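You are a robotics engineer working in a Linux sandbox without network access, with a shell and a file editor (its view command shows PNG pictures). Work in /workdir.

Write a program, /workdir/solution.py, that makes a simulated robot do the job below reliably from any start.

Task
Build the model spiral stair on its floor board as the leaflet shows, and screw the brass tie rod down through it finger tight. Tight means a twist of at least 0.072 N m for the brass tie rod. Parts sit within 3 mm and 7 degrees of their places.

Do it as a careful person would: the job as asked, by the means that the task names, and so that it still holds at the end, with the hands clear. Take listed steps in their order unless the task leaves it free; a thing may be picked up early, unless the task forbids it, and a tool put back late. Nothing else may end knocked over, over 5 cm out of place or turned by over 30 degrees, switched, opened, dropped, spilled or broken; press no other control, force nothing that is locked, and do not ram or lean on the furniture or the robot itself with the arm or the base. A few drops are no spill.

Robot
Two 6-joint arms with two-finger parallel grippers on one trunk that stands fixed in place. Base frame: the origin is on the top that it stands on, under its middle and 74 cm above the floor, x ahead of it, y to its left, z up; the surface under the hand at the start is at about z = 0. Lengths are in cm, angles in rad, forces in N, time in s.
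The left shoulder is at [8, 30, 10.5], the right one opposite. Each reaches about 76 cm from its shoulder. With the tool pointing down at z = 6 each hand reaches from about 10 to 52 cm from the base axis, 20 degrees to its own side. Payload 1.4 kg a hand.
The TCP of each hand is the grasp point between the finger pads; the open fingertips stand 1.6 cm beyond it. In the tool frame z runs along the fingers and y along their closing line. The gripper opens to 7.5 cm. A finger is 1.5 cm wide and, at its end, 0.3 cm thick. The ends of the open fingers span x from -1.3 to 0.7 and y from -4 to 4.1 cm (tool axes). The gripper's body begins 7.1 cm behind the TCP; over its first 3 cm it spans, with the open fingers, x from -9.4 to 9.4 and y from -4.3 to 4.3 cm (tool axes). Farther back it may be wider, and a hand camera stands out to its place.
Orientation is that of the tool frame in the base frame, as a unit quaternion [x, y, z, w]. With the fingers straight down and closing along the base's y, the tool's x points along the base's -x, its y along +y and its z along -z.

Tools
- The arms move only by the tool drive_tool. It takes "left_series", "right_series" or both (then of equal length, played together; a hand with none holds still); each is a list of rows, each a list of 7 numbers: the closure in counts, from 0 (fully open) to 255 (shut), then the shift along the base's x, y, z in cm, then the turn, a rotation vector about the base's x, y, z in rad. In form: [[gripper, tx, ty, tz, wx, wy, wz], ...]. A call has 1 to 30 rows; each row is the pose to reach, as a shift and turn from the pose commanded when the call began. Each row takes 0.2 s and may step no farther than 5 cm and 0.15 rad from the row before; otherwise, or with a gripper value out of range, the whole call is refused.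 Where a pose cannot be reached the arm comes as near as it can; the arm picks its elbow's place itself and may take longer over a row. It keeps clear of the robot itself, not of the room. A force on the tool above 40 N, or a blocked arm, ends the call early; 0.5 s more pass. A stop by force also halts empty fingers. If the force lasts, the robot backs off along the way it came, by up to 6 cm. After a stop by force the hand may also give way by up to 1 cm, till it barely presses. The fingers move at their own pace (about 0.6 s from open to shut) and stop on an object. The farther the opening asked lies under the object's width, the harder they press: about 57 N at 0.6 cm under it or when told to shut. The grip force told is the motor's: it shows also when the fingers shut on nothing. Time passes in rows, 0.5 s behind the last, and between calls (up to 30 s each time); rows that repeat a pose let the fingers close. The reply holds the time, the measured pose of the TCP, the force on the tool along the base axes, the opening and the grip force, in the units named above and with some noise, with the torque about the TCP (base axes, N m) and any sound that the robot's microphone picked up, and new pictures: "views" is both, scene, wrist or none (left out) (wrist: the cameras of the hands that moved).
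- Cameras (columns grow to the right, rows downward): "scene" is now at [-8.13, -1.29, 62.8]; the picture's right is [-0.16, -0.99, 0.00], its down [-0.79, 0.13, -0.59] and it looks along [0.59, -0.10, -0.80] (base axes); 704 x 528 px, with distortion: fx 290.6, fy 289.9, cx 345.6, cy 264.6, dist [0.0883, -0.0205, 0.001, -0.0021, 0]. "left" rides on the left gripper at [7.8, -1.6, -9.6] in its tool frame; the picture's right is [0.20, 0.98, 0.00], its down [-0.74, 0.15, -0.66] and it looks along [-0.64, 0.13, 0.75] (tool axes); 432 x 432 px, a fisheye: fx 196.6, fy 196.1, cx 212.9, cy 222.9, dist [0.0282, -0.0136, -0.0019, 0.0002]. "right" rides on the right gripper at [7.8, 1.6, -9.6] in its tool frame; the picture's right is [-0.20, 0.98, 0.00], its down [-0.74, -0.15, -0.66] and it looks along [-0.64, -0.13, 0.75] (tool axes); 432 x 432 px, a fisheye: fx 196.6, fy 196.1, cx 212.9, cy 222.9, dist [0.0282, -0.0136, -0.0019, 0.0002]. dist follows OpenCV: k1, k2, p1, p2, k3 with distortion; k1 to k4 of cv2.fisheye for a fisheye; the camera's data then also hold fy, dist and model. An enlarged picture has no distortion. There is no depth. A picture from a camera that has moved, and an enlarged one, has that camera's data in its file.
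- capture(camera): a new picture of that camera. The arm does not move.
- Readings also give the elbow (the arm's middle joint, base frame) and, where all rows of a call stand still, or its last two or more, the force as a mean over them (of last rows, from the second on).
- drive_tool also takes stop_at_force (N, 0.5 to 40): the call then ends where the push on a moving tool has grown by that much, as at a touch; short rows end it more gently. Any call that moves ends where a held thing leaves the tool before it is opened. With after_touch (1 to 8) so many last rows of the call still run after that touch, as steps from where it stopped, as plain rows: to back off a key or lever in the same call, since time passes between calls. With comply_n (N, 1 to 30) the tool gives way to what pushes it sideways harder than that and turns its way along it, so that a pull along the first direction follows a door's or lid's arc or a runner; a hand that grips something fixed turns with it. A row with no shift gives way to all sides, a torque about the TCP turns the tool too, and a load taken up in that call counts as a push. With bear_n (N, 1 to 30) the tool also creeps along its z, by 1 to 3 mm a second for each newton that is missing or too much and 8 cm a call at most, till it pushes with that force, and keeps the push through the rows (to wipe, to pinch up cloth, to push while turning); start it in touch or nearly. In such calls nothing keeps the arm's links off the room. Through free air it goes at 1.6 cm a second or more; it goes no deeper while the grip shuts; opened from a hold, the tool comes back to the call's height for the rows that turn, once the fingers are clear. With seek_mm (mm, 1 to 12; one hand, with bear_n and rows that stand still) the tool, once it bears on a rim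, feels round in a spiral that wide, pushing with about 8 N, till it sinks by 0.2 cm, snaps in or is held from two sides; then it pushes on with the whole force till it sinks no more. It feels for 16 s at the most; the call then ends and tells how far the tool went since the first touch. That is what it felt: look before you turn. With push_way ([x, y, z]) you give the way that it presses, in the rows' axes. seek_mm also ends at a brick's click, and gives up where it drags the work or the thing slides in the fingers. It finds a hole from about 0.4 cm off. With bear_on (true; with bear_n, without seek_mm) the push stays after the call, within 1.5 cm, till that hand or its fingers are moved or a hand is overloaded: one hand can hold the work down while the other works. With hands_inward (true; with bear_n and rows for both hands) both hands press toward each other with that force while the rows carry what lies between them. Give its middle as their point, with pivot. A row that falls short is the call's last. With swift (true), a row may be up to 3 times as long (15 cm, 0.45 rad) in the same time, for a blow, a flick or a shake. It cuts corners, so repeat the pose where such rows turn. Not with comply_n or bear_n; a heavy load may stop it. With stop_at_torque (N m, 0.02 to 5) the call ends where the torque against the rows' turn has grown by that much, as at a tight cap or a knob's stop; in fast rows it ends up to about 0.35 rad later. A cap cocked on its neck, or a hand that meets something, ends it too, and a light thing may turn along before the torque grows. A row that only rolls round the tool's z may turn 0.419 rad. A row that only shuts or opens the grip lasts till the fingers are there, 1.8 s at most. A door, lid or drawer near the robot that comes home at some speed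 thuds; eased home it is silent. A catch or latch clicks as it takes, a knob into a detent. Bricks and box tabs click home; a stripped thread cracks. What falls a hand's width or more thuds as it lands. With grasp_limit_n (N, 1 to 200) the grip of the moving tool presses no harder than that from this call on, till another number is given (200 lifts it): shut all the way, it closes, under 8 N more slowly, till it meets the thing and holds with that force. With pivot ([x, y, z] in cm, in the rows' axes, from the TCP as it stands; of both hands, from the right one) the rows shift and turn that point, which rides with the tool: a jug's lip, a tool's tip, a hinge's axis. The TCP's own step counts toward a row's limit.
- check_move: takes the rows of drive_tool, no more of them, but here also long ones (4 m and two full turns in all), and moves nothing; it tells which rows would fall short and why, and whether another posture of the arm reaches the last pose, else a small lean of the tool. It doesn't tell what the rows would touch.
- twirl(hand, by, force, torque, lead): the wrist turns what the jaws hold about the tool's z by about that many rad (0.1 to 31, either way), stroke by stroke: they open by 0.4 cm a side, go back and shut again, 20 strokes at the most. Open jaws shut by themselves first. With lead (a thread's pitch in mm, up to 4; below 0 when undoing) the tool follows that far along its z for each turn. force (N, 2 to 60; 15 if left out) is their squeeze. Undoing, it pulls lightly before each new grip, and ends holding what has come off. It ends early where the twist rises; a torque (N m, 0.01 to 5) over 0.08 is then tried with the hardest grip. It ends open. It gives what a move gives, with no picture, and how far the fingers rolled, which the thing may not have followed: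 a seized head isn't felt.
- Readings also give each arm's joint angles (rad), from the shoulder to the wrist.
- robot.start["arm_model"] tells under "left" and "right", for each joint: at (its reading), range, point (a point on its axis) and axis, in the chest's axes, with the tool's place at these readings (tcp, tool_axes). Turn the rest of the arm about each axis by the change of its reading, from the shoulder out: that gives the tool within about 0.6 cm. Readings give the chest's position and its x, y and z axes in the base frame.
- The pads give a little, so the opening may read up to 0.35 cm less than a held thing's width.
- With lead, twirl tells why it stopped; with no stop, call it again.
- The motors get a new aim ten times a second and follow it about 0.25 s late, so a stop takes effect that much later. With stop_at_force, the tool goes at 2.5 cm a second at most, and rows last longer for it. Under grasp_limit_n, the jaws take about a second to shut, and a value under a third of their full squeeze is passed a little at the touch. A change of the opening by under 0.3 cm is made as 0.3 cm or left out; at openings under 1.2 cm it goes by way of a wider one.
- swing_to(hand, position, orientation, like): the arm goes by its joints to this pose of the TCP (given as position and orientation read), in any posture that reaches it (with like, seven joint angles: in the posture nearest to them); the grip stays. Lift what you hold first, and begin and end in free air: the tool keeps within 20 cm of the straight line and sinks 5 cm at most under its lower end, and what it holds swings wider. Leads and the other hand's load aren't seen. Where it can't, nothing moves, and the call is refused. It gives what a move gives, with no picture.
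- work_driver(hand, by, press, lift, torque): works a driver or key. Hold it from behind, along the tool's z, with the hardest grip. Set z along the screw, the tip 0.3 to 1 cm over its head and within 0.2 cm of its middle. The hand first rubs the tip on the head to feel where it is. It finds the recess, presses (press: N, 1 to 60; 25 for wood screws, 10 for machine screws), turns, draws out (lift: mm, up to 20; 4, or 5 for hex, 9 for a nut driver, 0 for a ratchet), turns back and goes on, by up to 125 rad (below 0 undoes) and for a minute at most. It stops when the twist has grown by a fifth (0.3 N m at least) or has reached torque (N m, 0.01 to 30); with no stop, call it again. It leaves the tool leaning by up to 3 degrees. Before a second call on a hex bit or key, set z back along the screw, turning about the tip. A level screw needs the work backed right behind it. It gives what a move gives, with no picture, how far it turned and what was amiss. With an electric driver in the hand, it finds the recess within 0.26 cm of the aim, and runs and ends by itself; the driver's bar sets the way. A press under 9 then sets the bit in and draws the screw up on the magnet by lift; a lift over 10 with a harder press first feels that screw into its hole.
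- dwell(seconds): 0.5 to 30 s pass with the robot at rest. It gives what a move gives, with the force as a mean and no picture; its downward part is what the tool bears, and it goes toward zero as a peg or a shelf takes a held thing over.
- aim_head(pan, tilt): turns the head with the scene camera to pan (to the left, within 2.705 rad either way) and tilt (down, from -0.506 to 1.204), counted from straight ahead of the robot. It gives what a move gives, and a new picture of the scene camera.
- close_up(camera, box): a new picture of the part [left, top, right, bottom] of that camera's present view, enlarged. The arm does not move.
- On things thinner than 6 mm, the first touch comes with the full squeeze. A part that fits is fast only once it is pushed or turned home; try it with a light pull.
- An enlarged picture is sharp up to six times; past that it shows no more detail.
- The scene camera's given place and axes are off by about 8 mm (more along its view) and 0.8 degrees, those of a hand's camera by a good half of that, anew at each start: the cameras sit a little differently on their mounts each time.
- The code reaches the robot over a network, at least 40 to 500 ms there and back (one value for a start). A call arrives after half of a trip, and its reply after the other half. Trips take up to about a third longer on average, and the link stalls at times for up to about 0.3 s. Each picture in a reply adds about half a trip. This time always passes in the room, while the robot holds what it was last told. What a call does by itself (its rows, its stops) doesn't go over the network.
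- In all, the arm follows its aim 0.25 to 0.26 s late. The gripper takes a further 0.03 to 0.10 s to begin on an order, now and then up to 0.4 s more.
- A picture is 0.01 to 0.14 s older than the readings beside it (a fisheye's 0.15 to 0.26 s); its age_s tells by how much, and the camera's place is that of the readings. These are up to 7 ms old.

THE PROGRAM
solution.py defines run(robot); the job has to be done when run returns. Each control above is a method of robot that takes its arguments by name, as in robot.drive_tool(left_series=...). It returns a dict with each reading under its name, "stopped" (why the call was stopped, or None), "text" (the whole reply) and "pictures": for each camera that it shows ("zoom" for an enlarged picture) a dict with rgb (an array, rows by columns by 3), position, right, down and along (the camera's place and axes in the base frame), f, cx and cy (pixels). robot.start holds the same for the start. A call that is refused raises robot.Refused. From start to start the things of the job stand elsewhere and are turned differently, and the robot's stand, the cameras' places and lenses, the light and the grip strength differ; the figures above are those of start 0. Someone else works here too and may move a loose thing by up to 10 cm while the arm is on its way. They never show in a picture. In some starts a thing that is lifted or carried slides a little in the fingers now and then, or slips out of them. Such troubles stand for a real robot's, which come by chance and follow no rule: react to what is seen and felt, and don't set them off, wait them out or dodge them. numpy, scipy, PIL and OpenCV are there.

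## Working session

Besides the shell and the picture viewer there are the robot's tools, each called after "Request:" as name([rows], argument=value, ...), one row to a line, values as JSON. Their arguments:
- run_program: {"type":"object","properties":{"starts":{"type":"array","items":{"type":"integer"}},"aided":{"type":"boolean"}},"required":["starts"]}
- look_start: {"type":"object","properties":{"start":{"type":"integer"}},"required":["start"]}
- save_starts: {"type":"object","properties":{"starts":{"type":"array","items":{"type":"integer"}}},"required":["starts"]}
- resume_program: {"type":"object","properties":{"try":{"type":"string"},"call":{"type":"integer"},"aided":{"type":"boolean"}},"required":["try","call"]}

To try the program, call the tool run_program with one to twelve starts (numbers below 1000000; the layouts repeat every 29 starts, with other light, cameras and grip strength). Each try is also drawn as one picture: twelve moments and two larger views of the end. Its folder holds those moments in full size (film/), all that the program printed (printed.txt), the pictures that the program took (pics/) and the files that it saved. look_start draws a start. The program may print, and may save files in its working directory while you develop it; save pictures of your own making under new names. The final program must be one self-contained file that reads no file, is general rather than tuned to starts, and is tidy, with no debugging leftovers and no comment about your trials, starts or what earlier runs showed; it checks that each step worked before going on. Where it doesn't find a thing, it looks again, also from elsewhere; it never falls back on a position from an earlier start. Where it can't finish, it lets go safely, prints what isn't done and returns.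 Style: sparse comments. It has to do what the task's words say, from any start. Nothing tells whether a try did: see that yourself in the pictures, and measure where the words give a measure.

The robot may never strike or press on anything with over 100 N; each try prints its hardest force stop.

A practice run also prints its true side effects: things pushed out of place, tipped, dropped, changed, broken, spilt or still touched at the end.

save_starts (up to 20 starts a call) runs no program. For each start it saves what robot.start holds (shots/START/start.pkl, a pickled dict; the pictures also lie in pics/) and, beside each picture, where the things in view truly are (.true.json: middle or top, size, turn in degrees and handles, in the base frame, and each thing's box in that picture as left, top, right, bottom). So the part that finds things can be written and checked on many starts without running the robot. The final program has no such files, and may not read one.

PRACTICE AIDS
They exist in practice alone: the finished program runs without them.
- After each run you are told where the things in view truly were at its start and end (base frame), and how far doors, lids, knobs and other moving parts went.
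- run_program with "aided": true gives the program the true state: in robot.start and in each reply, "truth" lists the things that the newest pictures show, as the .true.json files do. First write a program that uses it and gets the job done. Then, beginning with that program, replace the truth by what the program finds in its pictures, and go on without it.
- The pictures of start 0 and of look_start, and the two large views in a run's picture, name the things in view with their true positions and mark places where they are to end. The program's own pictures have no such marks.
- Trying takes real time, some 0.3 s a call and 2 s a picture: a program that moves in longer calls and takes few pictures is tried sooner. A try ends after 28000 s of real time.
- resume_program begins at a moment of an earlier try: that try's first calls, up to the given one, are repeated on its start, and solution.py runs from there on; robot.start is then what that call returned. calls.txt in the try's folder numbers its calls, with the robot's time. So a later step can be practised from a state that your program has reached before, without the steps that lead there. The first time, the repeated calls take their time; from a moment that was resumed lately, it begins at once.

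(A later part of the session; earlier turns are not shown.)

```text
truly, parts that move: brown card box right lid wing turns from 90 (shut) to 0 (open) degrees: 0 at the start, 0 to 0 on the way, 0 at the end; brown card box right back ear turns from 90 (shut) to 0 (open) degrees: 0 at the start, 0 to 0 on the way, 0 at the end; brown card box back wall turns from 90 (shut) to 0 (open) degrees: -0 at the start, -0 to -0 on the way, -0 at the end; brown card box lid turns from 90 (shut) to 0 (open) degrees: -0 at the start, -0 to -0 on the way, -0 at the end
[1 0s] mount left [ 0.81 -0.15  0.28  0.03  0.14  0.02] 0.974
[4 1s] mount left [-0.    0.07  0.03  0.06  0.21 -0.03] 0.816
[6 7s] mount right [-0.32 -0.11  0.21  0.01  0.13 -0.02] 0.856
[9 8s] mount right [ 0.04  0.02 -0.07 -0.1   0.15  0.05] 0.781
[13 15s]    detect floor board 1.0 [30.95 -8.78  0.38  2.97 -0.5  -0.27] 0.919 1264
[13 15s]    detect floor board 0.568 [29.43 -8.86  0.34  3.09 -1.08 -0.35] 0.404 566
[13 15s] board [30.95 -8.78  0.38  2.97 -0.5  -0.27]
[15 15s]    detect tread 0.865 [ 13.71 -24.53  -0.   -34.33  -0.27  -0.32] 0.986 208
[15 15s]    detect tread 0.85 [ 25.77 -35.08  -0.18  85.11  -0.7   -0.89] 0.589 109
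[15 15s]    detect landing 0.988 [ 25.49 -34.85   0.22  36.17  -0.37  -0.04] 0.984 246
[15 15s]    detect landing 0.561 [ 13.89 -24.74  -0.48 -39.07  -0.71   0.9 ] 0.311 105
[16 15s]    detect tread 0.896 [ 19.49   9.47   0.07 -37.71  -0.15  -0.11] 0.971 238
[16 15s]    detect tread 0.56 [ 16.93  18.06   0.1  100.09   0.05   0.39] 0.364 87
[17 15s]    detect tread 0.968 [ 16.66  18.76   0.12 101.    -0.18   0.14] 0.98 194
[18 15s]    detect tread 0.983 [ 42.94 -21.84   0.17 -64.07  -0.2   -0.11] 0.978 218
[18 15s]    detect tread 0.971 [ 36.22 -23.57   0.04 -90.54  -0.26  -0.26] 0.963 237
[19 15s]    detect tread 0.998 [ 49.96  -0.22   0.21 146.6   -0.43   0.22] 0.973 252
[19 15s]    detect tread 0.982 [ 44.22  17.82   0.2  139.4   -0.42   0.17] 0.976 247
[19 15s]    detect tread 0.912 [37.43  6.46  0.19 78.9  -0.13 -0.06] 0.975 270
[19 15s]    detect tread 0.901 [  48.2    -8.05    0.07 -117.46   -0.24   -0.39] 0.946 226
[22 15s]    detect tie rod 0.718 [32.21 -7.93  0.64 -0.37  0.5  -0.75] 0.122 29
BOARD [30.95 -8.78  0.    2.97  0.    0.  ] ROD None
landing [ 27.59 -33.32   0.  ] 36.0 1.97
tread [ 15.86 -26.     0.  ] -34.0 1.85
tread [21.54  7.88  0.  ] -38.0 1.87
tread [16.16 21.31  0.  ] 101.0 1.95
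tread [ 44.08 -24.18   0.  ] -64.0 1.96
tread [ 36.2  -26.17   0.  ] -91.0 1.93
tread [47.79  1.21  0.  ] 147.0 1.97
tread [42.24 19.51  0.  ] 139.0 1.96
tread [37.93  9.02  0.  ] 79.0 1.89
tread [ 47.   -10.36   0.  ] -117.0 1.85
MISSING 0 0
real 29.680639505386353

start 9: the program ran to its end; ended at 23 s after 21 calls; force stops 0; side effects: none; picture: runs/008_start9/film.png
truly, at the start (base frame, cm): stair floor board middle [31.1, -9.3, 3.2], turned -88.0 degrees; stair tread middle [26.2, 8.7, 3.3], turned 179.0 degrees; stair tread middle [20.1, -28.9, 3.3], turned 88.0 degrees; stair tread middle [15.8, -16.3, 3.3], turned -61.0 degrees; stair tread middle [46.0, -16.9, 3.3], turned -15.0 degrees; stair tread middle [15.2, 16.3, 3.3], turned 65.0 degrees; stair tread middle [31.6, -33.6, 3.3], turned -36.0 degrees; stair tread middle [45.0, 5.5, 3.3], turned 5.0 degrees; stair tread middle [33.3, -24.8, 3.3], turned -20.0 degrees; stair tread middle [41.9, 15.7, 3.3], turned -74.0 degrees; stair landing middle [48.6, -28.1, 3.4], turned -112.0 degrees; brass tie rod middle [25.4, 19.1, 9.6], turned 90.0 degrees; fire log pack middle [35.0, 35.0, 0.9], turned -82.0 degrees; brick panel pack middle [24.5, 35.0, 0.8], turned -10.0 degrees; brown card box right lid wing middle [32.5, 45.9, 0.2], turned to 0.0 degrees (shut 90.0, open 0.0); brown card box right back ear middle [23.8, 44.8, 0.2], turned to 0.0 degrees (shut 90.0, open 0.0)
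truly, at the end (base frame, cm): stair floor board middle [31.1, -9.3, 3.2], turned -88.0 degrees; stair tread middle [26.2, 8.7, 3.3], turned 179.0 degrees; stair tread middle [20.1, -28.9, 3.3], turned 88.0 degrees; stair tread middle [15.8, -16.3, 3.3], turned -61.0 degrees; stair tread middle [46.0, -16.9, 3.3], turned -15.0 degrees; stair tread middle [15.2, 16.3, 3.3], turned 65.0 degrees; stair tread middle [31.6, -33.6, 3.3], turned -36.0 degrees; stair tread middle [45.0, 5.5, 3.3], turned 5.0 degrees; stair tread middle [33.3, -24.8, 3.3], turned -20.0 degrees; stair tread middle [41.9, 15.7, 3.3], turned -74.0 degrees; stair landing middle [48.6, -28.1, 3.4], turned -112.0 degrees; brass tie rod middle [25.4, 19.1, 9.6], turned 90.0 degrees; brown card box back wall middle [23.8, 55.0, 0.2], turned to -0.0 degrees (shut 90.0, open 0.0); brown card box middle [14.8, 55.0, 0.2], turned -90.0 degrees; brown card box right back ear middle [23.8, 44.8, 0.2], turned to 0.0 degrees (shut 90.0, open 0.0); brown card box lid middle [32.3, 55.0, 0.2], turned to -0.0 degrees (shut 90.0, open 0.0)
truly, parts that move: brown card box right lid wing turns from 90 (shut) to 0 (open) degrees: 0 at the start, 0 to 0 on the way, 0 at the end; brown card box right back ear turns from 90 (shut) to 0 (open) degrees: 0 at the start, 0 to 0 on the way, 0 at the end; brown card box back wall turns from 90 (shut) to 0 (open) degrees: -0 at the start, -0 to -0 on the way, -0 at the end; brown card box lid turns from 90 (shut) to 0 (open) degrees: -0 at the start, -0 to -0 on the way, -0 at the end
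[1 0s] mount left [ 0.73 -0.07 -0.76 -0.12  0.15  0.11] 0.982
[4 2s] mount left [ 0.05  0.05 -0.1  -0.11  0.16  0.22] 0.813
[6 8s] mount right [ 0.49  0.47 -0.13  0.14  0.14 -0.09] 0.98
[9 9s] mount right [ 0.    0.02 -0.05  0.05  0.18 -0.07] 0.821
[13 17s]    detect floor board 0.975 [30.59 -8.91 -1.7   2.11  0.74 -0.01] 0.981 1311
[13 17s]    detect floor board 0.606 [30.27 -7.87 -1.31 91.99  1.52  0.25] 0.567 756
[13 17s] board [30.59 -8.91 -1.7   2.11  0.74 -0.01]
[15 17s]    detect tread 0.869 [ 18.87 -30.53  -0.3   87.84   0.37   0.21] 0.904 179
[15 17s]    detect landing 0.576 [ 18.8  -30.27   0.03  65.56  -0.45   1.5 ] 0.262 72
[16 17s]    detect tread 0.845 [13.54 14.18 -0.99 64.65  0.61 -0.13] 0.94 220
[16 17s]    detect tread 0.806 [ 13.75 -13.34  -0.84 -61.02   0.64   0.42] 0.954 228
[16 17s]    detect tread 0.783 [ 27.73   8.8   -0.43 178.82   0.6   -0.29] 0.959 189
[16 17s]    detect landing 0.513 [ 27.48   8.71  -0.1  167.82  -0.8    0.18] 0.235 72
[16 17s]    detect landing 0.503 [13.32 14.01 -0.47 64.53  0.39 -0.36] 0.366 134
[18 17s]    detect tread 0.964 [ 28.12 -31.1   -0.68 -36.34  -0.17   0.74] 0.826 194
[18 17s]    detect tread 0.875 [ 29.6  -23.13  -0.79 -20.07  -0.07   0.54] 0.84 210
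[18 17s]    detect tread 0.828 [  45.79  -23.91   -0.21 -111.74    0.03    0.62] 0.742 161
[18 17s]    detect landing 0.967 [  46.55  -24.34   -1.2  -112.29    0.57    0.36] 0.94 345
[18 17s]    detect landing 0.569 [ 28.95 -22.57   0.12 -71.52  -0.46   0.46] 0.215 94
[18 17s]    detect landing 0.566 [ 27.57 -30.68   0.06 -47.73  -1.02   0.65] 0.112 47
[19 17s]    detect tread 0.999 [40.95  5.46 -0.77  4.8  -0.55 -0.  ] 0.806 216
[19 17s]    detect tread 0.973 [ 39.76  18.23  -0.48 -74.44   0.48   0.14] 0.883 233
[19 17s]    detect tread 0.891 [ 27.92   8.86  -0.83 178.97   0.69  -0.16] 0.984 250
[20 17s]    detect tread 0.938 [ 39.68  18.21  -0.39 -74.4    0.42   0.14] 0.897 210
[21 17s]    detect tie rod 0.724 [24.59 19.01  0.38 -8.68 -0.88  0.33] 0.786 169
BOARD [30.59 -8.91  0.    2.11  0.    0.  ] ROD [24.59 19.01  0.6  -8.68  0.    0.  ]
tread [ 18.97 -27.93   0.  ] 88.0 1.77
tread [14.66 16.53  0.  ] 65.0 1.79
tread [ 15.01 -15.62   0.  ] -61.0 1.76
landing [ 45.56 -26.75   0.  ] -112.0 1.91
tread [ 30.22 -32.64   0.  ] -36.0 1.79
tread [ 32.04 -24.02   0.  ] -20.0 1.72
tread [25.33  8.9   0.  ] 179.0 1.87
tread [40.45 15.73  0.  ] -74.0 1.86
tread [43.54  5.68  0.  ] 5.0 1.8
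MISSING 1 0
real 28.680095911026

start 10: the program crashed; ended at 15 s after 13 calls; force stops 0; side effects: none; picture: runs/008_start10/film.png
truly, at the start (base frame, cm): stair floor board middle [21.4, 12.1, 3.2], turned -176.0 degrees; stair tread middle [21.6, 29.1, 3.3], turned -49.0 degrees; stair tread middle [21.1, -2.2, 3.3], turned 149.0 degrees; stair tread middle [38.1, 18.0, 3.3], turned 40.0 degrees; stair tread middle [43.0, 8.6, 3.3], turned 103.0 degrees; stair tread middle [41.3, 39.6, 3.3], turned 114.0 degrees; stair tread middle [35.5, -11.4, 3.3], turned -113.0 degrees; stair tread middle [45.7, 28.3, 3.3], turned 8.0 degrees; stair tread middle [26.6, -13.4, 3.3], turned -55.0 degrees; stair tread middle [15.1, 47.6, 3.3], turned -79.0 degrees; stair landing middle [46.1, -3.2, 3.4], turned 76.0 degrees; brass tie rod middle [25.4, 39.1, 9.6], turned 90.0 degrees; red doll t-shirt middle [35.8, -37.8, 2.0], its own corners (two of the hem, then the upper outer ends) [[31.4, -35.7, 0.1], [34.6, -36.1, 0.2], [29.6, -34.8, 0.3], [38.9, -43.2, 0.1]], the middle of its top edge [36.6, -30.9, 0.2], 28% lying open; leaflet middle [61.9, 16.1, 13.3], turned -89.0 degrees; fire log pack middle [35.0, 55.0, 0.9], turned -82.0 degrees; brick panel pack middle [24.5, 55.0, 0.8], turned -10.0 degrees
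truly, at the end (base frame, cm): stair floor board middle [21.4, 12.1, 3.2], turned -176.0 degrees; stair tread middle [21.6, 29.1, 3.3], turned -49.0 degrees; stair tread middle [21.1, -2.2, 3.3], turned 149.0 degrees; stair tread middle [38.1, 18.0, 3.3], turned 40.0 degrees; stair tread middle [43.0, 8.6, 3.3], turned 103.0 degrees; stair tread middle [41.3, 39.6, 3.3], turned 114.0 degrees; stair tread middle [35.5, -11.4, 3.3], turned -113.0 degrees; stair tread middle [45.7, 28.3, 3.3], turned 8.0 degrees; stair tread middle [26.6, -13.4, 3.3], turned -55.0 degrees; stair landing middle [46.1, -3.2, 3.4], turned 76.0 degrees; brass tie rod middle [25.4, 39.1, 9.6], turned 90.0 degrees; brick panel pack middle [24.5, 55.0, 0.8], turned -10.0 degrees; fire log pack middle [35.0, 55.0, 0.9], turned -82.0 degrees; brown card box right side middle [14.8, 64.8, 0.2], turned to -0.0 degrees (shut 90.0, open 0.0); brown card box right lid wing middle [32.5, 65.9, 0.2], turned to 0.0 degrees (shut 90.0, open 0.0); red doll t-shirt middle [35.8, -37.8, 2.0], its own corners (two of the hem, then the upper outer ends) [[31.4, -35.7, 0.1], [34.6, -36.1, 0.2], [29.6, -34.8, 0.3], [38.9, -43.2, 0.1]], the middle of its top edge [36.6, -30.9, 0.2], 28% lying open
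truly, parts that move: brown card box right back ear turns from 90 (shut) to 0 (open) degrees: 0 at the start, 0 to 0 on the way, 0 at the end; brown card box right side turns from 90 (shut) to 0 (open) degrees: -0 at the start, -0 to -0 on the way, -0 at the end; brown card box right lid wing turns from 90 (shut) to 0 (open) degrees: 0 at the start, 0 to 0 on the way, 0 at the end
[1 0s] mount left [ 0.47 -0.49 -0.93  0.06  0.17  0.01] 0.977
[4 1s] mount left [ 0.03  0.07 -0.02  0.05  0.26  0.13] 0.877
[6 6s] mount right [-0.47 -0.07  0.18 -0.18  0.15  0.09] 0.99
[9 8s] mount right [ 0.02  0.02 -0.03 -0.16  0.19  0.15] 0.828
[13 14s]    detect floor board 0.895 [ 20.89  12.29   0.71 -60.59  -0.05  -0.82] 0.166 219
[13 14s]    detect floor board 0.516 [ 19.38  12.63  -1.47 -85.76   0.57  -1.43] 0.349 508
real 15.679300308227539
Traceback (most recent call last):
  File "solution.py", line 1140, in run
    print('BOARD', show(world.board.T), 'ROD', world.rod and show(world.rod.T))
                        ^^^^^^^^^^^^^
AttributeError: 'NoneType' object has no attribute 'T'

start 11: the program crashed; ended at 14 s after 13 calls; force stops 0; side effects: none; picture: runs/008_start11/film.png
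truly, at the start (base frame, cm): stair floor board middle [32.5, -8.0, 3.2], turned -90.0 degrees; stair tread middle [42.9, 21.2, 3.3], turned 34.0 degrees; stair tread middle [17.8, -14.8, 3.3], turned -178.0 degrees; stair tread middle [31.4, 7.7, 3.3], turned 34.0 degrees; stair tread middle [34.5, -24.9, 3.3], turned 144.0 degrees; stair tread middle [41.5, 9.1, 3.3], turned -4.0 degrees; stair tread middle [32.0, -38.3, 3.3], turned -122.0 degrees; stair tread middle [21.3, 9.4, 3.3], turned 121.0 degrees; stair tread middle [17.2, -26.2, 3.3], turned -36.0 degrees; stair tread middle [16.5, -4.3, 3.3], turned 161.0 degrees; stair landing middle [48.0, -18.1, 3.4], turned -141.0 degrees; brass tie rod middle [25.4, 19.1, 9.6], turned 90.0 degrees; fire log pack middle [35.0, 35.0, 0.9], turned -82.0 degrees; brick panel pack middle [24.5, 35.0, 0.8], turned -10.0 degrees; brown card box right lid wing middle [32.5, 45.9, 0.2], turned to 0.0 degrees (shut 90.0, open 0.0); brown card box right back ear middle [23.8, 44.8, 0.2], turned to 0.0 degrees (shut 90.0, open 0.0)
truly, at the end (base frame, cm): stair floor board middle [32.5, -8.0, 3.2], turned -90.0 degrees; stair tread middle [42.9, 21.2, 3.3], turned 34.0 degrees; stair tread middle [17.8, -14.8, 3.3], turned -178.0 degrees; stair tread middle [31.4, 7.7, 3.3], turned 34.0 degrees; stair tread middle [34.5, -24.9, 3.3], turned 144.0 degrees; stair tread middle [41.5, 9.1, 3.3], turned -4.0 degrees; stair tread middle [32.0, -38.3, 3.3], turned -122.0 degrees; stair tread middle [21.3, 9.4, 3.3], turned 121.0 degrees; stair tread middle [17.2, -26.2, 3.3], turned -36.0 degrees; stair tread middle [16.5, -4.3, 3.3], turned 161.0 degrees; stair landing middle [48.0, -18.1, 3.4], turned -141.0 degrees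; brass tie rod middle [25.4, 19.1, 9.6], turned 90.0 degrees; brown card box back wall middle [23.8, 55.0, 0.2], turned to -0.0 degrees (shut 90.0, open 0.0); brown card box right back ear middle [23.8, 44.8, 0.2], turned to 0.0 degrees (shut 90.0, open 0.0); brown card box middle [14.8, 55.0, 0.2], turned -90.0 degrees; brown card box lid middle [32.3, 55.0, 0.2], turned to -0.0 degrees (shut 90.0, open 0.0)
truly, parts that move: brown card box right lid wing turns from 90 (shut) to 0 (open) degrees: 0 at the start, 0 to 0 on the way, 0 at the end; brown card box right back ear turns from 90 (shut) to 0 (open) degrees: 0 at the start, 0 to 0 on the way, 0 at the end; brown card box back wall turns from 90 (shut) to 0 (open) degrees: -0 at the start, -0 to -0 on the way, -0 at the end; brown card box lid turns from 90 (shut) to 0 (open) degrees: -0 at the start, -0 to -0 on the way, -0 at the end
[1 0s] mount left [ 0.41 -0.2  -0.38  0.09  0.14 -0.02] 0.957
[4 1s] mount left [ 0.05  0.06 -0.08  0.22  0.17 -0.18] 0.745
[6 6s] mount right [-0.43  0.16  0.38 -0.12  0.13  0.08] 0.984
[9 7s] mount right [ 0.05  0.05 -0.06 -0.19  0.17 -0.06] 0.73
[13 13s]    detect floor board 0.996 [31.47 -6.98 -0.11 15.36  1.85  0.27] 0.129 196
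[13 13s]    detect floor board 0.646 [32.51 -8.63 -1.38  0.18  1.08  0.64] 0.467 628
real 16.62772250175476
Traceback (most recent call last):
  File "solution.py", line 1140, in run
    print('BOARD', show(world.board.T), 'ROD', world.rod and show(world.rod.T))
                        ^^^^^^^^^^^^^
AttributeError: 'NoneType' object has no attribute 'T'
```

```bash
cd /workdir; ls; ls src dev runs; cat build.sh; wc -l src/*; cat src/a_geom.py src/b_vis.py
```

```text
__pycache__
build.sh
dev
pics
runs
shots
solution.py
src
start0
dev:
F1.pkl
P1.pkl
P2.pkl
an1.py
an10.py
an2.py
an3.py
an4.py
an5.py
an6.py
an7.py
an8.py
an9.py
base0.py
base1.py
cal2.py
calib.py
dbg.py
exp1.py
exp2.py
exp3.py
head.py
kin.py
lib.py
mod0.py
mod1.py
mont.py
t.py
vis.py

runs:
001_start0
003_start0
004_start0
005_start0
006_start0
007_start0
008_start0
008_start1
008_start10
008_start11
008_start2
008_start3
008_start4
008_start5
008_start6
008_start7
008_start8
008_start9

src:
a_geom.py
b_vis.py
c_models.py
c_search.py
d_arm.py
e_plan.py
f_1world.py
x_exp4.py
x_exp5.py
z_dbg.py
#!/bin/bash
# usage: build.sh [experiment file]
cd /workdir/src
cat a_geom.py b_vis.py c_models.py c_search.py d_arm.py $(ls e_*.py f_*.py 2>/dev/null) z_dbg.py $1 > ../solution.py
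python3 -m py_compile ../solution.py
  104 src/a_geom.py
  262 src/b_vis.py
  112 src/c_models.py
   86 src/c_search.py
  250 src/d_arm.py
  138 src/e_plan.py
  131 src/f_1world.py
   80 src/x_exp4.py
   21 src/x_exp5.py
   41 src/z_dbg.py
 1225 total
"""Builds the model spiral stair on its floor board and screws the tie rod down finger tight."""
import copy
import functools
import itertools
import math

import cv2
import numpy as np
from scipy.sparse.csgraph import dijkstra
from scipy.spatial import ConvexHull
from scipy.spatial.distance import cdist
from scipy.spatial.transform import Rotation

UP = np.array([0, 0, 1.0])


class Stuck(Exception):
    """The job cannot go on."""


# ---------------------------------------------------------------- poses

def unit(v):
    return v / np.linalg.norm(v, axis=-1, keepdims=True)


def wrap(a):
    return (a + np.pi) % (2 * np.pi) - np.pi


def rot(v):
    return cv2.Rodrigues(np.array(v, float))[0]


def rotvec(R):
    return Rotation.from_matrix(R).as_rotvec()


def about(axis, angle):
    """Turns about a coordinate axis, for one angle or an array of them."""
    c, s = np.cos(angle), np.sin(angle)
    i, j = (axis + 1) % 3, (axis + 2) % 3
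    R = np.zeros(np.shape(angle) + (3, 3))
    R[..., axis, axis], R[..., i, i], R[..., j, j], R[..., i, j], R[..., j, i] = 1, c, c, -s, s
    return R


def rz(angle):
    return about(2, angle)


def onto(a, b):
    """The least turn that takes direction a to direction b."""
    axis = np.cross(unit(a), unit(b))
    size = np.linalg.norm(axis)
    return rot(axis / max(size, 1e-12) * math.atan2(size, unit(a) @ unit(b)))


def ortho(R):
    u, _, vt = np.linalg.svd(R)
    return u @ vt


def pose(R=None, p=None):
    T = np.eye(4)
    if R is not None:
        T[:3, :3] = R
    if p is not None:
        T[:3, 3] = p
    return T


def inv(T):
    return pose(T[:3, :3].T, -T[:3, :3].T @ T[:3, 3])


def apply(T, points):
    return np.asarray(points, float) @ T[:3, :3].T + T[:3, 3]


def nudge(T, d):
    return pose(rot(d[3:]) @ T[:3, :3], T[:3, 3] + d[:3])


def raised(T, height):
    return pose(T[:3, :3], T[:3, 3] + height * UP)


def between(A, B):
    """Shift and turn that take pose A to pose B."""
    return np.r_[B[:3, 3] - A[:3, 3], rotvec(B[:3, :3] @ A[:3, :3].T)]


def heading(T):
    return math.atan2(T[1, 0] - T[0, 1], T[0, 0] + T[1, 1])


def slant(T):
    return math.acos(min(1.0, T[2, 2]))


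def tool_axes(yaw, tilt):
    """Fingers down and closing level, their tips swung out by tilt towards yaw."""
    return rz(yaw) @ about(1, -np.asarray(tilt)) @ np.diag([-1, 1, -1.0])
# ---------------------------------------------------------------- solids

TABLE, BLACK, WOOD, EDGE, STEEL, SHINY, FLOOR, PLINTH, WALL, RED, BRASS, HAND, BLOCK, BORE = range(14)
COLOURS = np.array([[170, 170, 170], [38, 36, 36], [160, 105, 45], [130, 78, 28], [135, 135, 138], [0, 0, 0],
                    [170, 105, 42], [70, 38, 15], [110, 105, 105], [135, 45, 50], [135, 100, 25], [42, 42, 42],
                    [165, 135, 85], [15, 15, 15]], float)


class Solid:
    """A convex solid; paint gives a face's material from its normal."""

    def __init__(self, points, paint, outline=True):
        self.points = np.array(points, float)
        self.outline = outline
        hull = ConvexHull(self.points)
        planes, face = [], []
        for e in hull.equations:
            same = [i for i, p in enumerate(planes) if np.abs(p - e).max() < 1e-6]
            if not same:
                planes.append(e)
            face.append(same[0] if same else len(planes) - 1)
        planes = np.array(planes)
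        self.normals, self.offsets = planes[:, :3], -planes[:, 3]
        self.material = np.array([paint(n) if callable(paint) else paint for n in self.normals])
        edges = []
        for s, (tri, near) in enumerate(zip(hull.simplices, hull.neighbors)):
            for k in range(3):
                if face[s] < face[near[k]]:
                    edges.append([tri[k - 1], tri[k - 2], face[s], face[near[k]]])
        self.edges = np.array(edges)
        self.sharp = (self.normals[self.edges[:, 2]] * self.normals[self.edges[:, 3]]).sum(1) < 0.82
        self.centre = (self.points.min(0) + self.points.max(0)) / 2
        self.radius = np.linalg.norm(self.points - self.centre, axis=1).max()


def ring(r, z, n=40, turn=0.0):
    a = turn + np.arange(n) * 2 * np.pi / n
    r = r / math.sqrt(math.cos(np.pi / n)) if n > 4 else r * math.sqrt(2)
    return np.c_[r * np.cos(a), r * np.sin(a), np.full(n, z)]


def turned(profile, n=40, turn=0.0):
    return np.vstack([ring(r, z, n, turn) for r, z in profile])


def block(x, y, z):
    return np.array([[a, b, c] for a in x for b in y for c in z], float)


def tube(a, b, r, n=12):
    d = np.array(b, float) - a
    w = d / np.linalg.norm(d)
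    u = np.cross(w, [0.31, 0.95, 0.02] if abs(w[2]) > 0.8 else [0, 0, 1.0])
    u /= np.linalg.norm(u)
    return turned([(r, 0), (r, np.linalg.norm(d))], n) @ np.array([u, np.cross(w, u), w]) + a


def polar(r, angle, z):
    return np.array([r * math.cos(angle), r * math.sin(angle), z])


def cast(bodies, eye, rays):
    """First hit of unit rays: distance, material, and an id of the face."""
    n = len(rays)
    depth, material, ident = np.full(n, np.inf), np.zeros(n, int), np.full(n, -1)
    for b, (solids, T) in enumerate(bodies):
        o, v = T[:3, :3].T @ (eye - T[:3, 3]), rays @ T[:3, :3]
        c = np.array([s.centre for s in solids]) - o
        near = (c * c).sum(1) - (v @ c.T) ** 2 < np.array([s.radius for s in solids]) ** 2
        for k in np.flatnonzero(near.any(0)):
            s, i = solids[k], np.flatnonzero(near[:, k])
            slope = v[i] @ s.normals.T
            slope[np.abs(slope) < 1e-12] = 1e-12
            t = (s.offsets - s.normals @ o) / slope
            enter = np.where(slope < 0, t, -np.inf)
            face, first = enter.argmax(1), enter.max(1)
            hit = (first < np.where(slope > 0, t, np.inf).min(1)) & (first > 0) & (first < depth[i])
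            i, face = i[hit], face[hit]
            depth[i], material[i], ident[i] = first[hit], s.material[face], (b * 1000 + k) * 1000 + face
    return depth, material, ident


# ---------------------------------------------------------------- pictures

def table_colour(rgb):
    """The commonest bright and greyish colour of a picture."""
    c = np.asarray(rgb, float)[::3, ::3, :3].reshape(-1, 3)
    c = c[(np.ptp(c, axis=1) < 0.25 * c.max(1)) & (c.max(1) > 70)]
    return np.median(c[c.sum(1) >= np.percentile(c.sum(1), 40)], axis=0)


class View:
    """A picture, balanced to the table's colour, with its camera."""

    def __init__(self, picture, white):
        p = picture
        self.rgb = (np.asarray(p['rgb'])[:, :, :3] * (COLOURS[TABLE] / white)).astype(np.float32)
        self.h, self.w = self.rgb.shape[:2]
        self.T = pose(ortho(np.array([p['right'], p['down'], p['along']], float).T), p['position'])
        self.f, self.c = np.array([p['f'], p.get('fy') or p['f']]), np.array([p['cx'], p['cy']])
        self.fisheye = p.get('model') == 'fisheye'
        self.k = np.array(p['dist'], float) if p.get('dist') is not None else np.zeros(5)

    @property
    def eye(self):
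        return self.T[:3, 3]

    def moved(self, T):
        view = copy.copy(self)
        view.T = T @ self.T
        return view

    def project(self, X):
        c = (np.asarray(X, float) - self.eye) @ self.T[:3, :3]
        k = self.k
        if self.fisheye:
            r = np.hypot(c[..., 0], c[..., 1]) + 1e-9
            a = np.arctan2(r, c[..., 2])
            s = np.minimum(a * a, 2.5)
            m = c[..., :2] * (a * (1 + s * (k[0] + s * (k[1] + s * (k[2] + s * k[3])))) / r)[..., None]
        else:
            m = c[..., :2] / np.maximum(c[..., 2:], 1e-3)
            x, y = m[..., 0], m[..., 1]
            s = np.minimum(x * x + y * y, 3.0)
            m = m * (1 + s * (k[0] + s * (k[1] + s * k[4])))[..., None] + np.stack(
                [2 * k[2] * x * y + k[3] * (s + 2 * x * x), k[2] * (s + 2 * y * y) + 2 * k[3] * x * y], -1)
        return m * self.f + self.c

    def rays(self, uv):
        m = ((np.asarray(uv, float) - self.c) / self.f).reshape(-1, 1, 2)
        if self.fisheye:
            m = cv2.fisheye.undistortPoints(m, np.eye(3), self.k)
        elif self.k.any():
            m = cv2.undistortPoints(m, np.eye(3), self.k)
        return unit(np.c_[m.reshape(-1, 2), np.ones(len(m))]) @ self.T[:3, :3].T

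    def inside(self, uv, margin=2.0):
        ok = (uv >= margin).all(-1) & (uv[..., 0] < self.w - 1 - margin) & (uv[..., 1] < self.h - 1 - margin)
        if self.fisheye:
            ok &= np.linalg.norm(uv - self.c, axis=-1) < 0.505 * self.w - margin
        return ok

    def sample(self, uv, image=None):
        uv = np.asarray(uv, np.float32)
        flat = uv.reshape(-1, 2)
        pad = np.zeros((-len(flat) % 512, 2), np.float32)
        image = self.rgb if image is None else image
        out = cv2.remap(image, np.vstack([flat, pad]).reshape(-1, 512, 2), None, cv2.INTER_LINEAR,
                        borderMode=cv2.BORDER_REPLICATE)
        return out.reshape(-1, *image.shape[2:])[:len(flat)].reshape(*uv.shape[:-1], *image.shape[2:])


# ---------------------------------------------------------------- fitting a model's edges to pictures

def contour(solids, T, view, others, spacing):
    """Points on the model's edges that should show, with the colour step expected across each."""
    eye = T[:3, :3].T @ (view.eye - T[:3, 3])
    ends, info = [], []
    for k, s in enumerate(solids):
        if s.outline:
            front = s.normals @ eye > s.offsets
            a, b = front[s.edges[:, 2]], front[s.edges[:, 3]]
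            e = np.flatnonzero((a != b) | (a & b & s.sharp))
            ends.append(s.points[s.edges[e, :2]])
            info.append(np.c_[np.full(len(e), k), s.edges[e], (a & b)[e]])
    ends, info = np.vstack(ends), np.vstack(info)
    world = ends @ T[:3, :3].T + T[:3, 3]
    span = np.linalg.norm(unit(world[:, 0] - view.eye) - unit(world[:, 1] - view.eye), axis=1) * view.f[0]
    count = np.diff(np.floor(np.r_[0, np.cumsum(span)] / spacing)).astype(int)
    e = np.repeat(np.arange(len(ends)), count)
    share = ((np.arange(len(e)) - np.repeat(np.cumsum(count) - count, count) + 0.5) / count[e])[:, None]
    X = world[e, 0] * (1 - share) + world[e, 1] * share
    keep = view.inside(view.project(X))
    e, share, X = e[keep], share[keep], X[keep]
    if len(e) == 0:
        return None
    along = unit(world[e, 1] - world[e, 0])
    ray, far = unit(X - view.eye), np.linalg.norm(X - view.eye, axis=1)
    side = unit(np.cross(along, ray) + 1e-12)
    uv = view.project(X)
    tangent = unit(view.project(X + 0.01 * along) - uv + 1e-12)
    normal = np.c_[-tangent[:, 1], tangent[:, 0]]
    gain = ((view.project(X + 0.01 * side) - uv) * normal).sum(1) * 100
    normal *= np.where(gain < 0, -1, 1)[:, None]
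    crease = info[e, 5] == 1
    off = side * np.where(crease, 2.5 / (np.abs(gain) + 1e-6), np.minimum(1.5 / (np.abs(gain) + 1e-6), 0.12))[:, None]
    depth, material, ident = (a.reshape(3, -1) for a in cast(
        [(solids, T)] + list(others), view.eye, np.vstack([ray, unit(X - off - view.eye), unit(X + off - view.eye)])))
    faces = np.sort(info[e, :1] * 1000 + info[e, 3:5], axis=1)
    step = COLOURS[material[2]] - COLOURS[material[1]]
    step[(material[1:] == SHINY).any(0)] = np.nan
    own = (ident[1:] >= 0) & (ident[1:] < 1000000)
    keep = (depth[0] > far - 0.04) & ~(np.linalg.norm(step, axis=1) < 48) & own.any(0)
    keep &= (own | (depth[1:] > far - 0.15)).all(0)
    keep &= ~crease | (np.sort(ident[1:].T, axis=1) == faces).all(1)
    if not keep.any():
        return None
    return dict(local=((X - T[:3, 3]) @ T[:3, :3])[keep], normal=normal[keep], step=step[keep],
                solid=info[e, 0][keep], ends=info[e, 1:3][keep], share=share[keep], material=material[1:, keep].T)


def find_edges(view, uv, normal, step, reach):
    """Offsets along the normals to the best matching colour steps, and their strengths."""
    stride = max(1.0, reach / 14)
    n = int(np.ceil(reach / stride)) + 2
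    s = np.arange(-n, n + 1) * stride
    tangent = np.c_[normal[:, 1], -normal[:, 0]]
    line = uv[:, None] + s[:, None] * normal[:, None]
    image = view.rgb if stride < 1.5 else cv2.GaussianBlur(view.rgb, (0, 0), 0.45 * stride)
    profile = sum(view.sample(line + t * stride * tangent[:, None], image) for t in (-1.2, 0, 1.2)) / 3
    grad = profile[:, 2:] - profile[:, :-2]
    size = np.linalg.norm(grad, axis=2) + 1e-6
    score = np.where(np.isnan(step[:, :1]), 0.6 * size, (grad * unit(step)[:, None]).sum(2))
    score = np.where(view.inside(line[:, 1:-1], 1), np.maximum(score, 0) ** 2 / size, 0)
    mid = score[:, 1:-1]
    peak = (mid >= score[:, :-2]) & (mid > score[:, 2:])
    i = (np.minimum(mid, 60) ** 0.7 * mid ** 0.3 * peak * np.exp(-0.7 * (s[2:-2] / reach) ** 2)).argmax(1) + 1
    rows = np.arange(len(uv))
    a, b, c = score[rows, i - 1], score[rows, i], score[rows, i + 1]
    offset = s[i + 1] + stride * np.clip(0.5 * (a - c) / np.minimum(a - 2 * b + c, -1e-6), -0.5, 0.5)
    return offset, np.where(peak[rows, i - 1], b, 0)


def fit(solids, T, views, others=(), reach=0.4, prior=None, sigma=(1, 1, 1, 0.15, 0.15, 0.15)):
    """Pose of a model in the views, searched from reach cm down; also the share and number of agreeing edge points."""
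    prior = T if prior is None else prior
    stiff = np.diag(1 / np.square(sigma))
    middle = apply(T, np.mean([s.centre for s in solids], axis=0))
    density = [view.f[0] / max(np.linalg.norm(middle - view.eye), 8.0) for view in views]
    finest = 2.2 / max(density)
    share, agree = 0.0, 0
    for span in np.geomspace(max(reach, finest), finest, 2 + max(0, int(math.log(reach / finest) / 0.6))):
        found, total = [], 0
        for view, per_cm in zip(views, density):
            c = contour(solids, T, view, others, np.clip(per_cm / 10, 2, 5))
            if c:
                pixels = np.clip(span * per_cm, 2.2, 36)
                uv = view.project(apply(T, c['local']))
                offset, strength = find_edges(view, uv, c['normal'], c['step'], pixels)
                sure = ~np.isnan(c['step'][:, 0])
                weight = np.clip((strength - 5) / 20, 0, 1) * np.where(sure, 1, 0.5 * (span < 0.1))
                found.append((view, c['local'], c['normal'], uv + offset[:, None] * c['normal'], weight, sure,
                              np.geomspace(pixels * 0.7, max(0.6, pixels * 0.15), 5), max(1.2, 0.025 * per_cm)))
                total += sure.sum()
        if total < 8:
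            return T, 0.0, 0
        for k in range(5):
            H, g = stiff.copy(), stiff @ between(T, prior)
            agree = 0
            for view, local, normal, target, weight, sure, scales, close in found:
                lever = local @ T[:3, :3].T
                uv = view.project(lever + T[:3, 3] + np.vstack([np.zeros(3), np.eye(3) * 1e-3])[:, None])
                G = ((uv[1:] - uv[0]) * normal).sum(2).T * 1e3
                J = np.c_[G, np.cross(lever, G)]
                r = ((target - uv[0]) * normal).sum(1)
                w = weight / (1 + (r / scales[k]) ** 2) ** 2 / (4 * scales[k] ** 2)
                H += (J.T * w) @ J
                g += J.T @ (w * r)
                agree += int(((np.abs(r) < close) & (weight > 0.1) & sure).sum())
            T = nudge(T, np.linalg.solve(H, g))
        share = agree / total
    return T, share, agree
```

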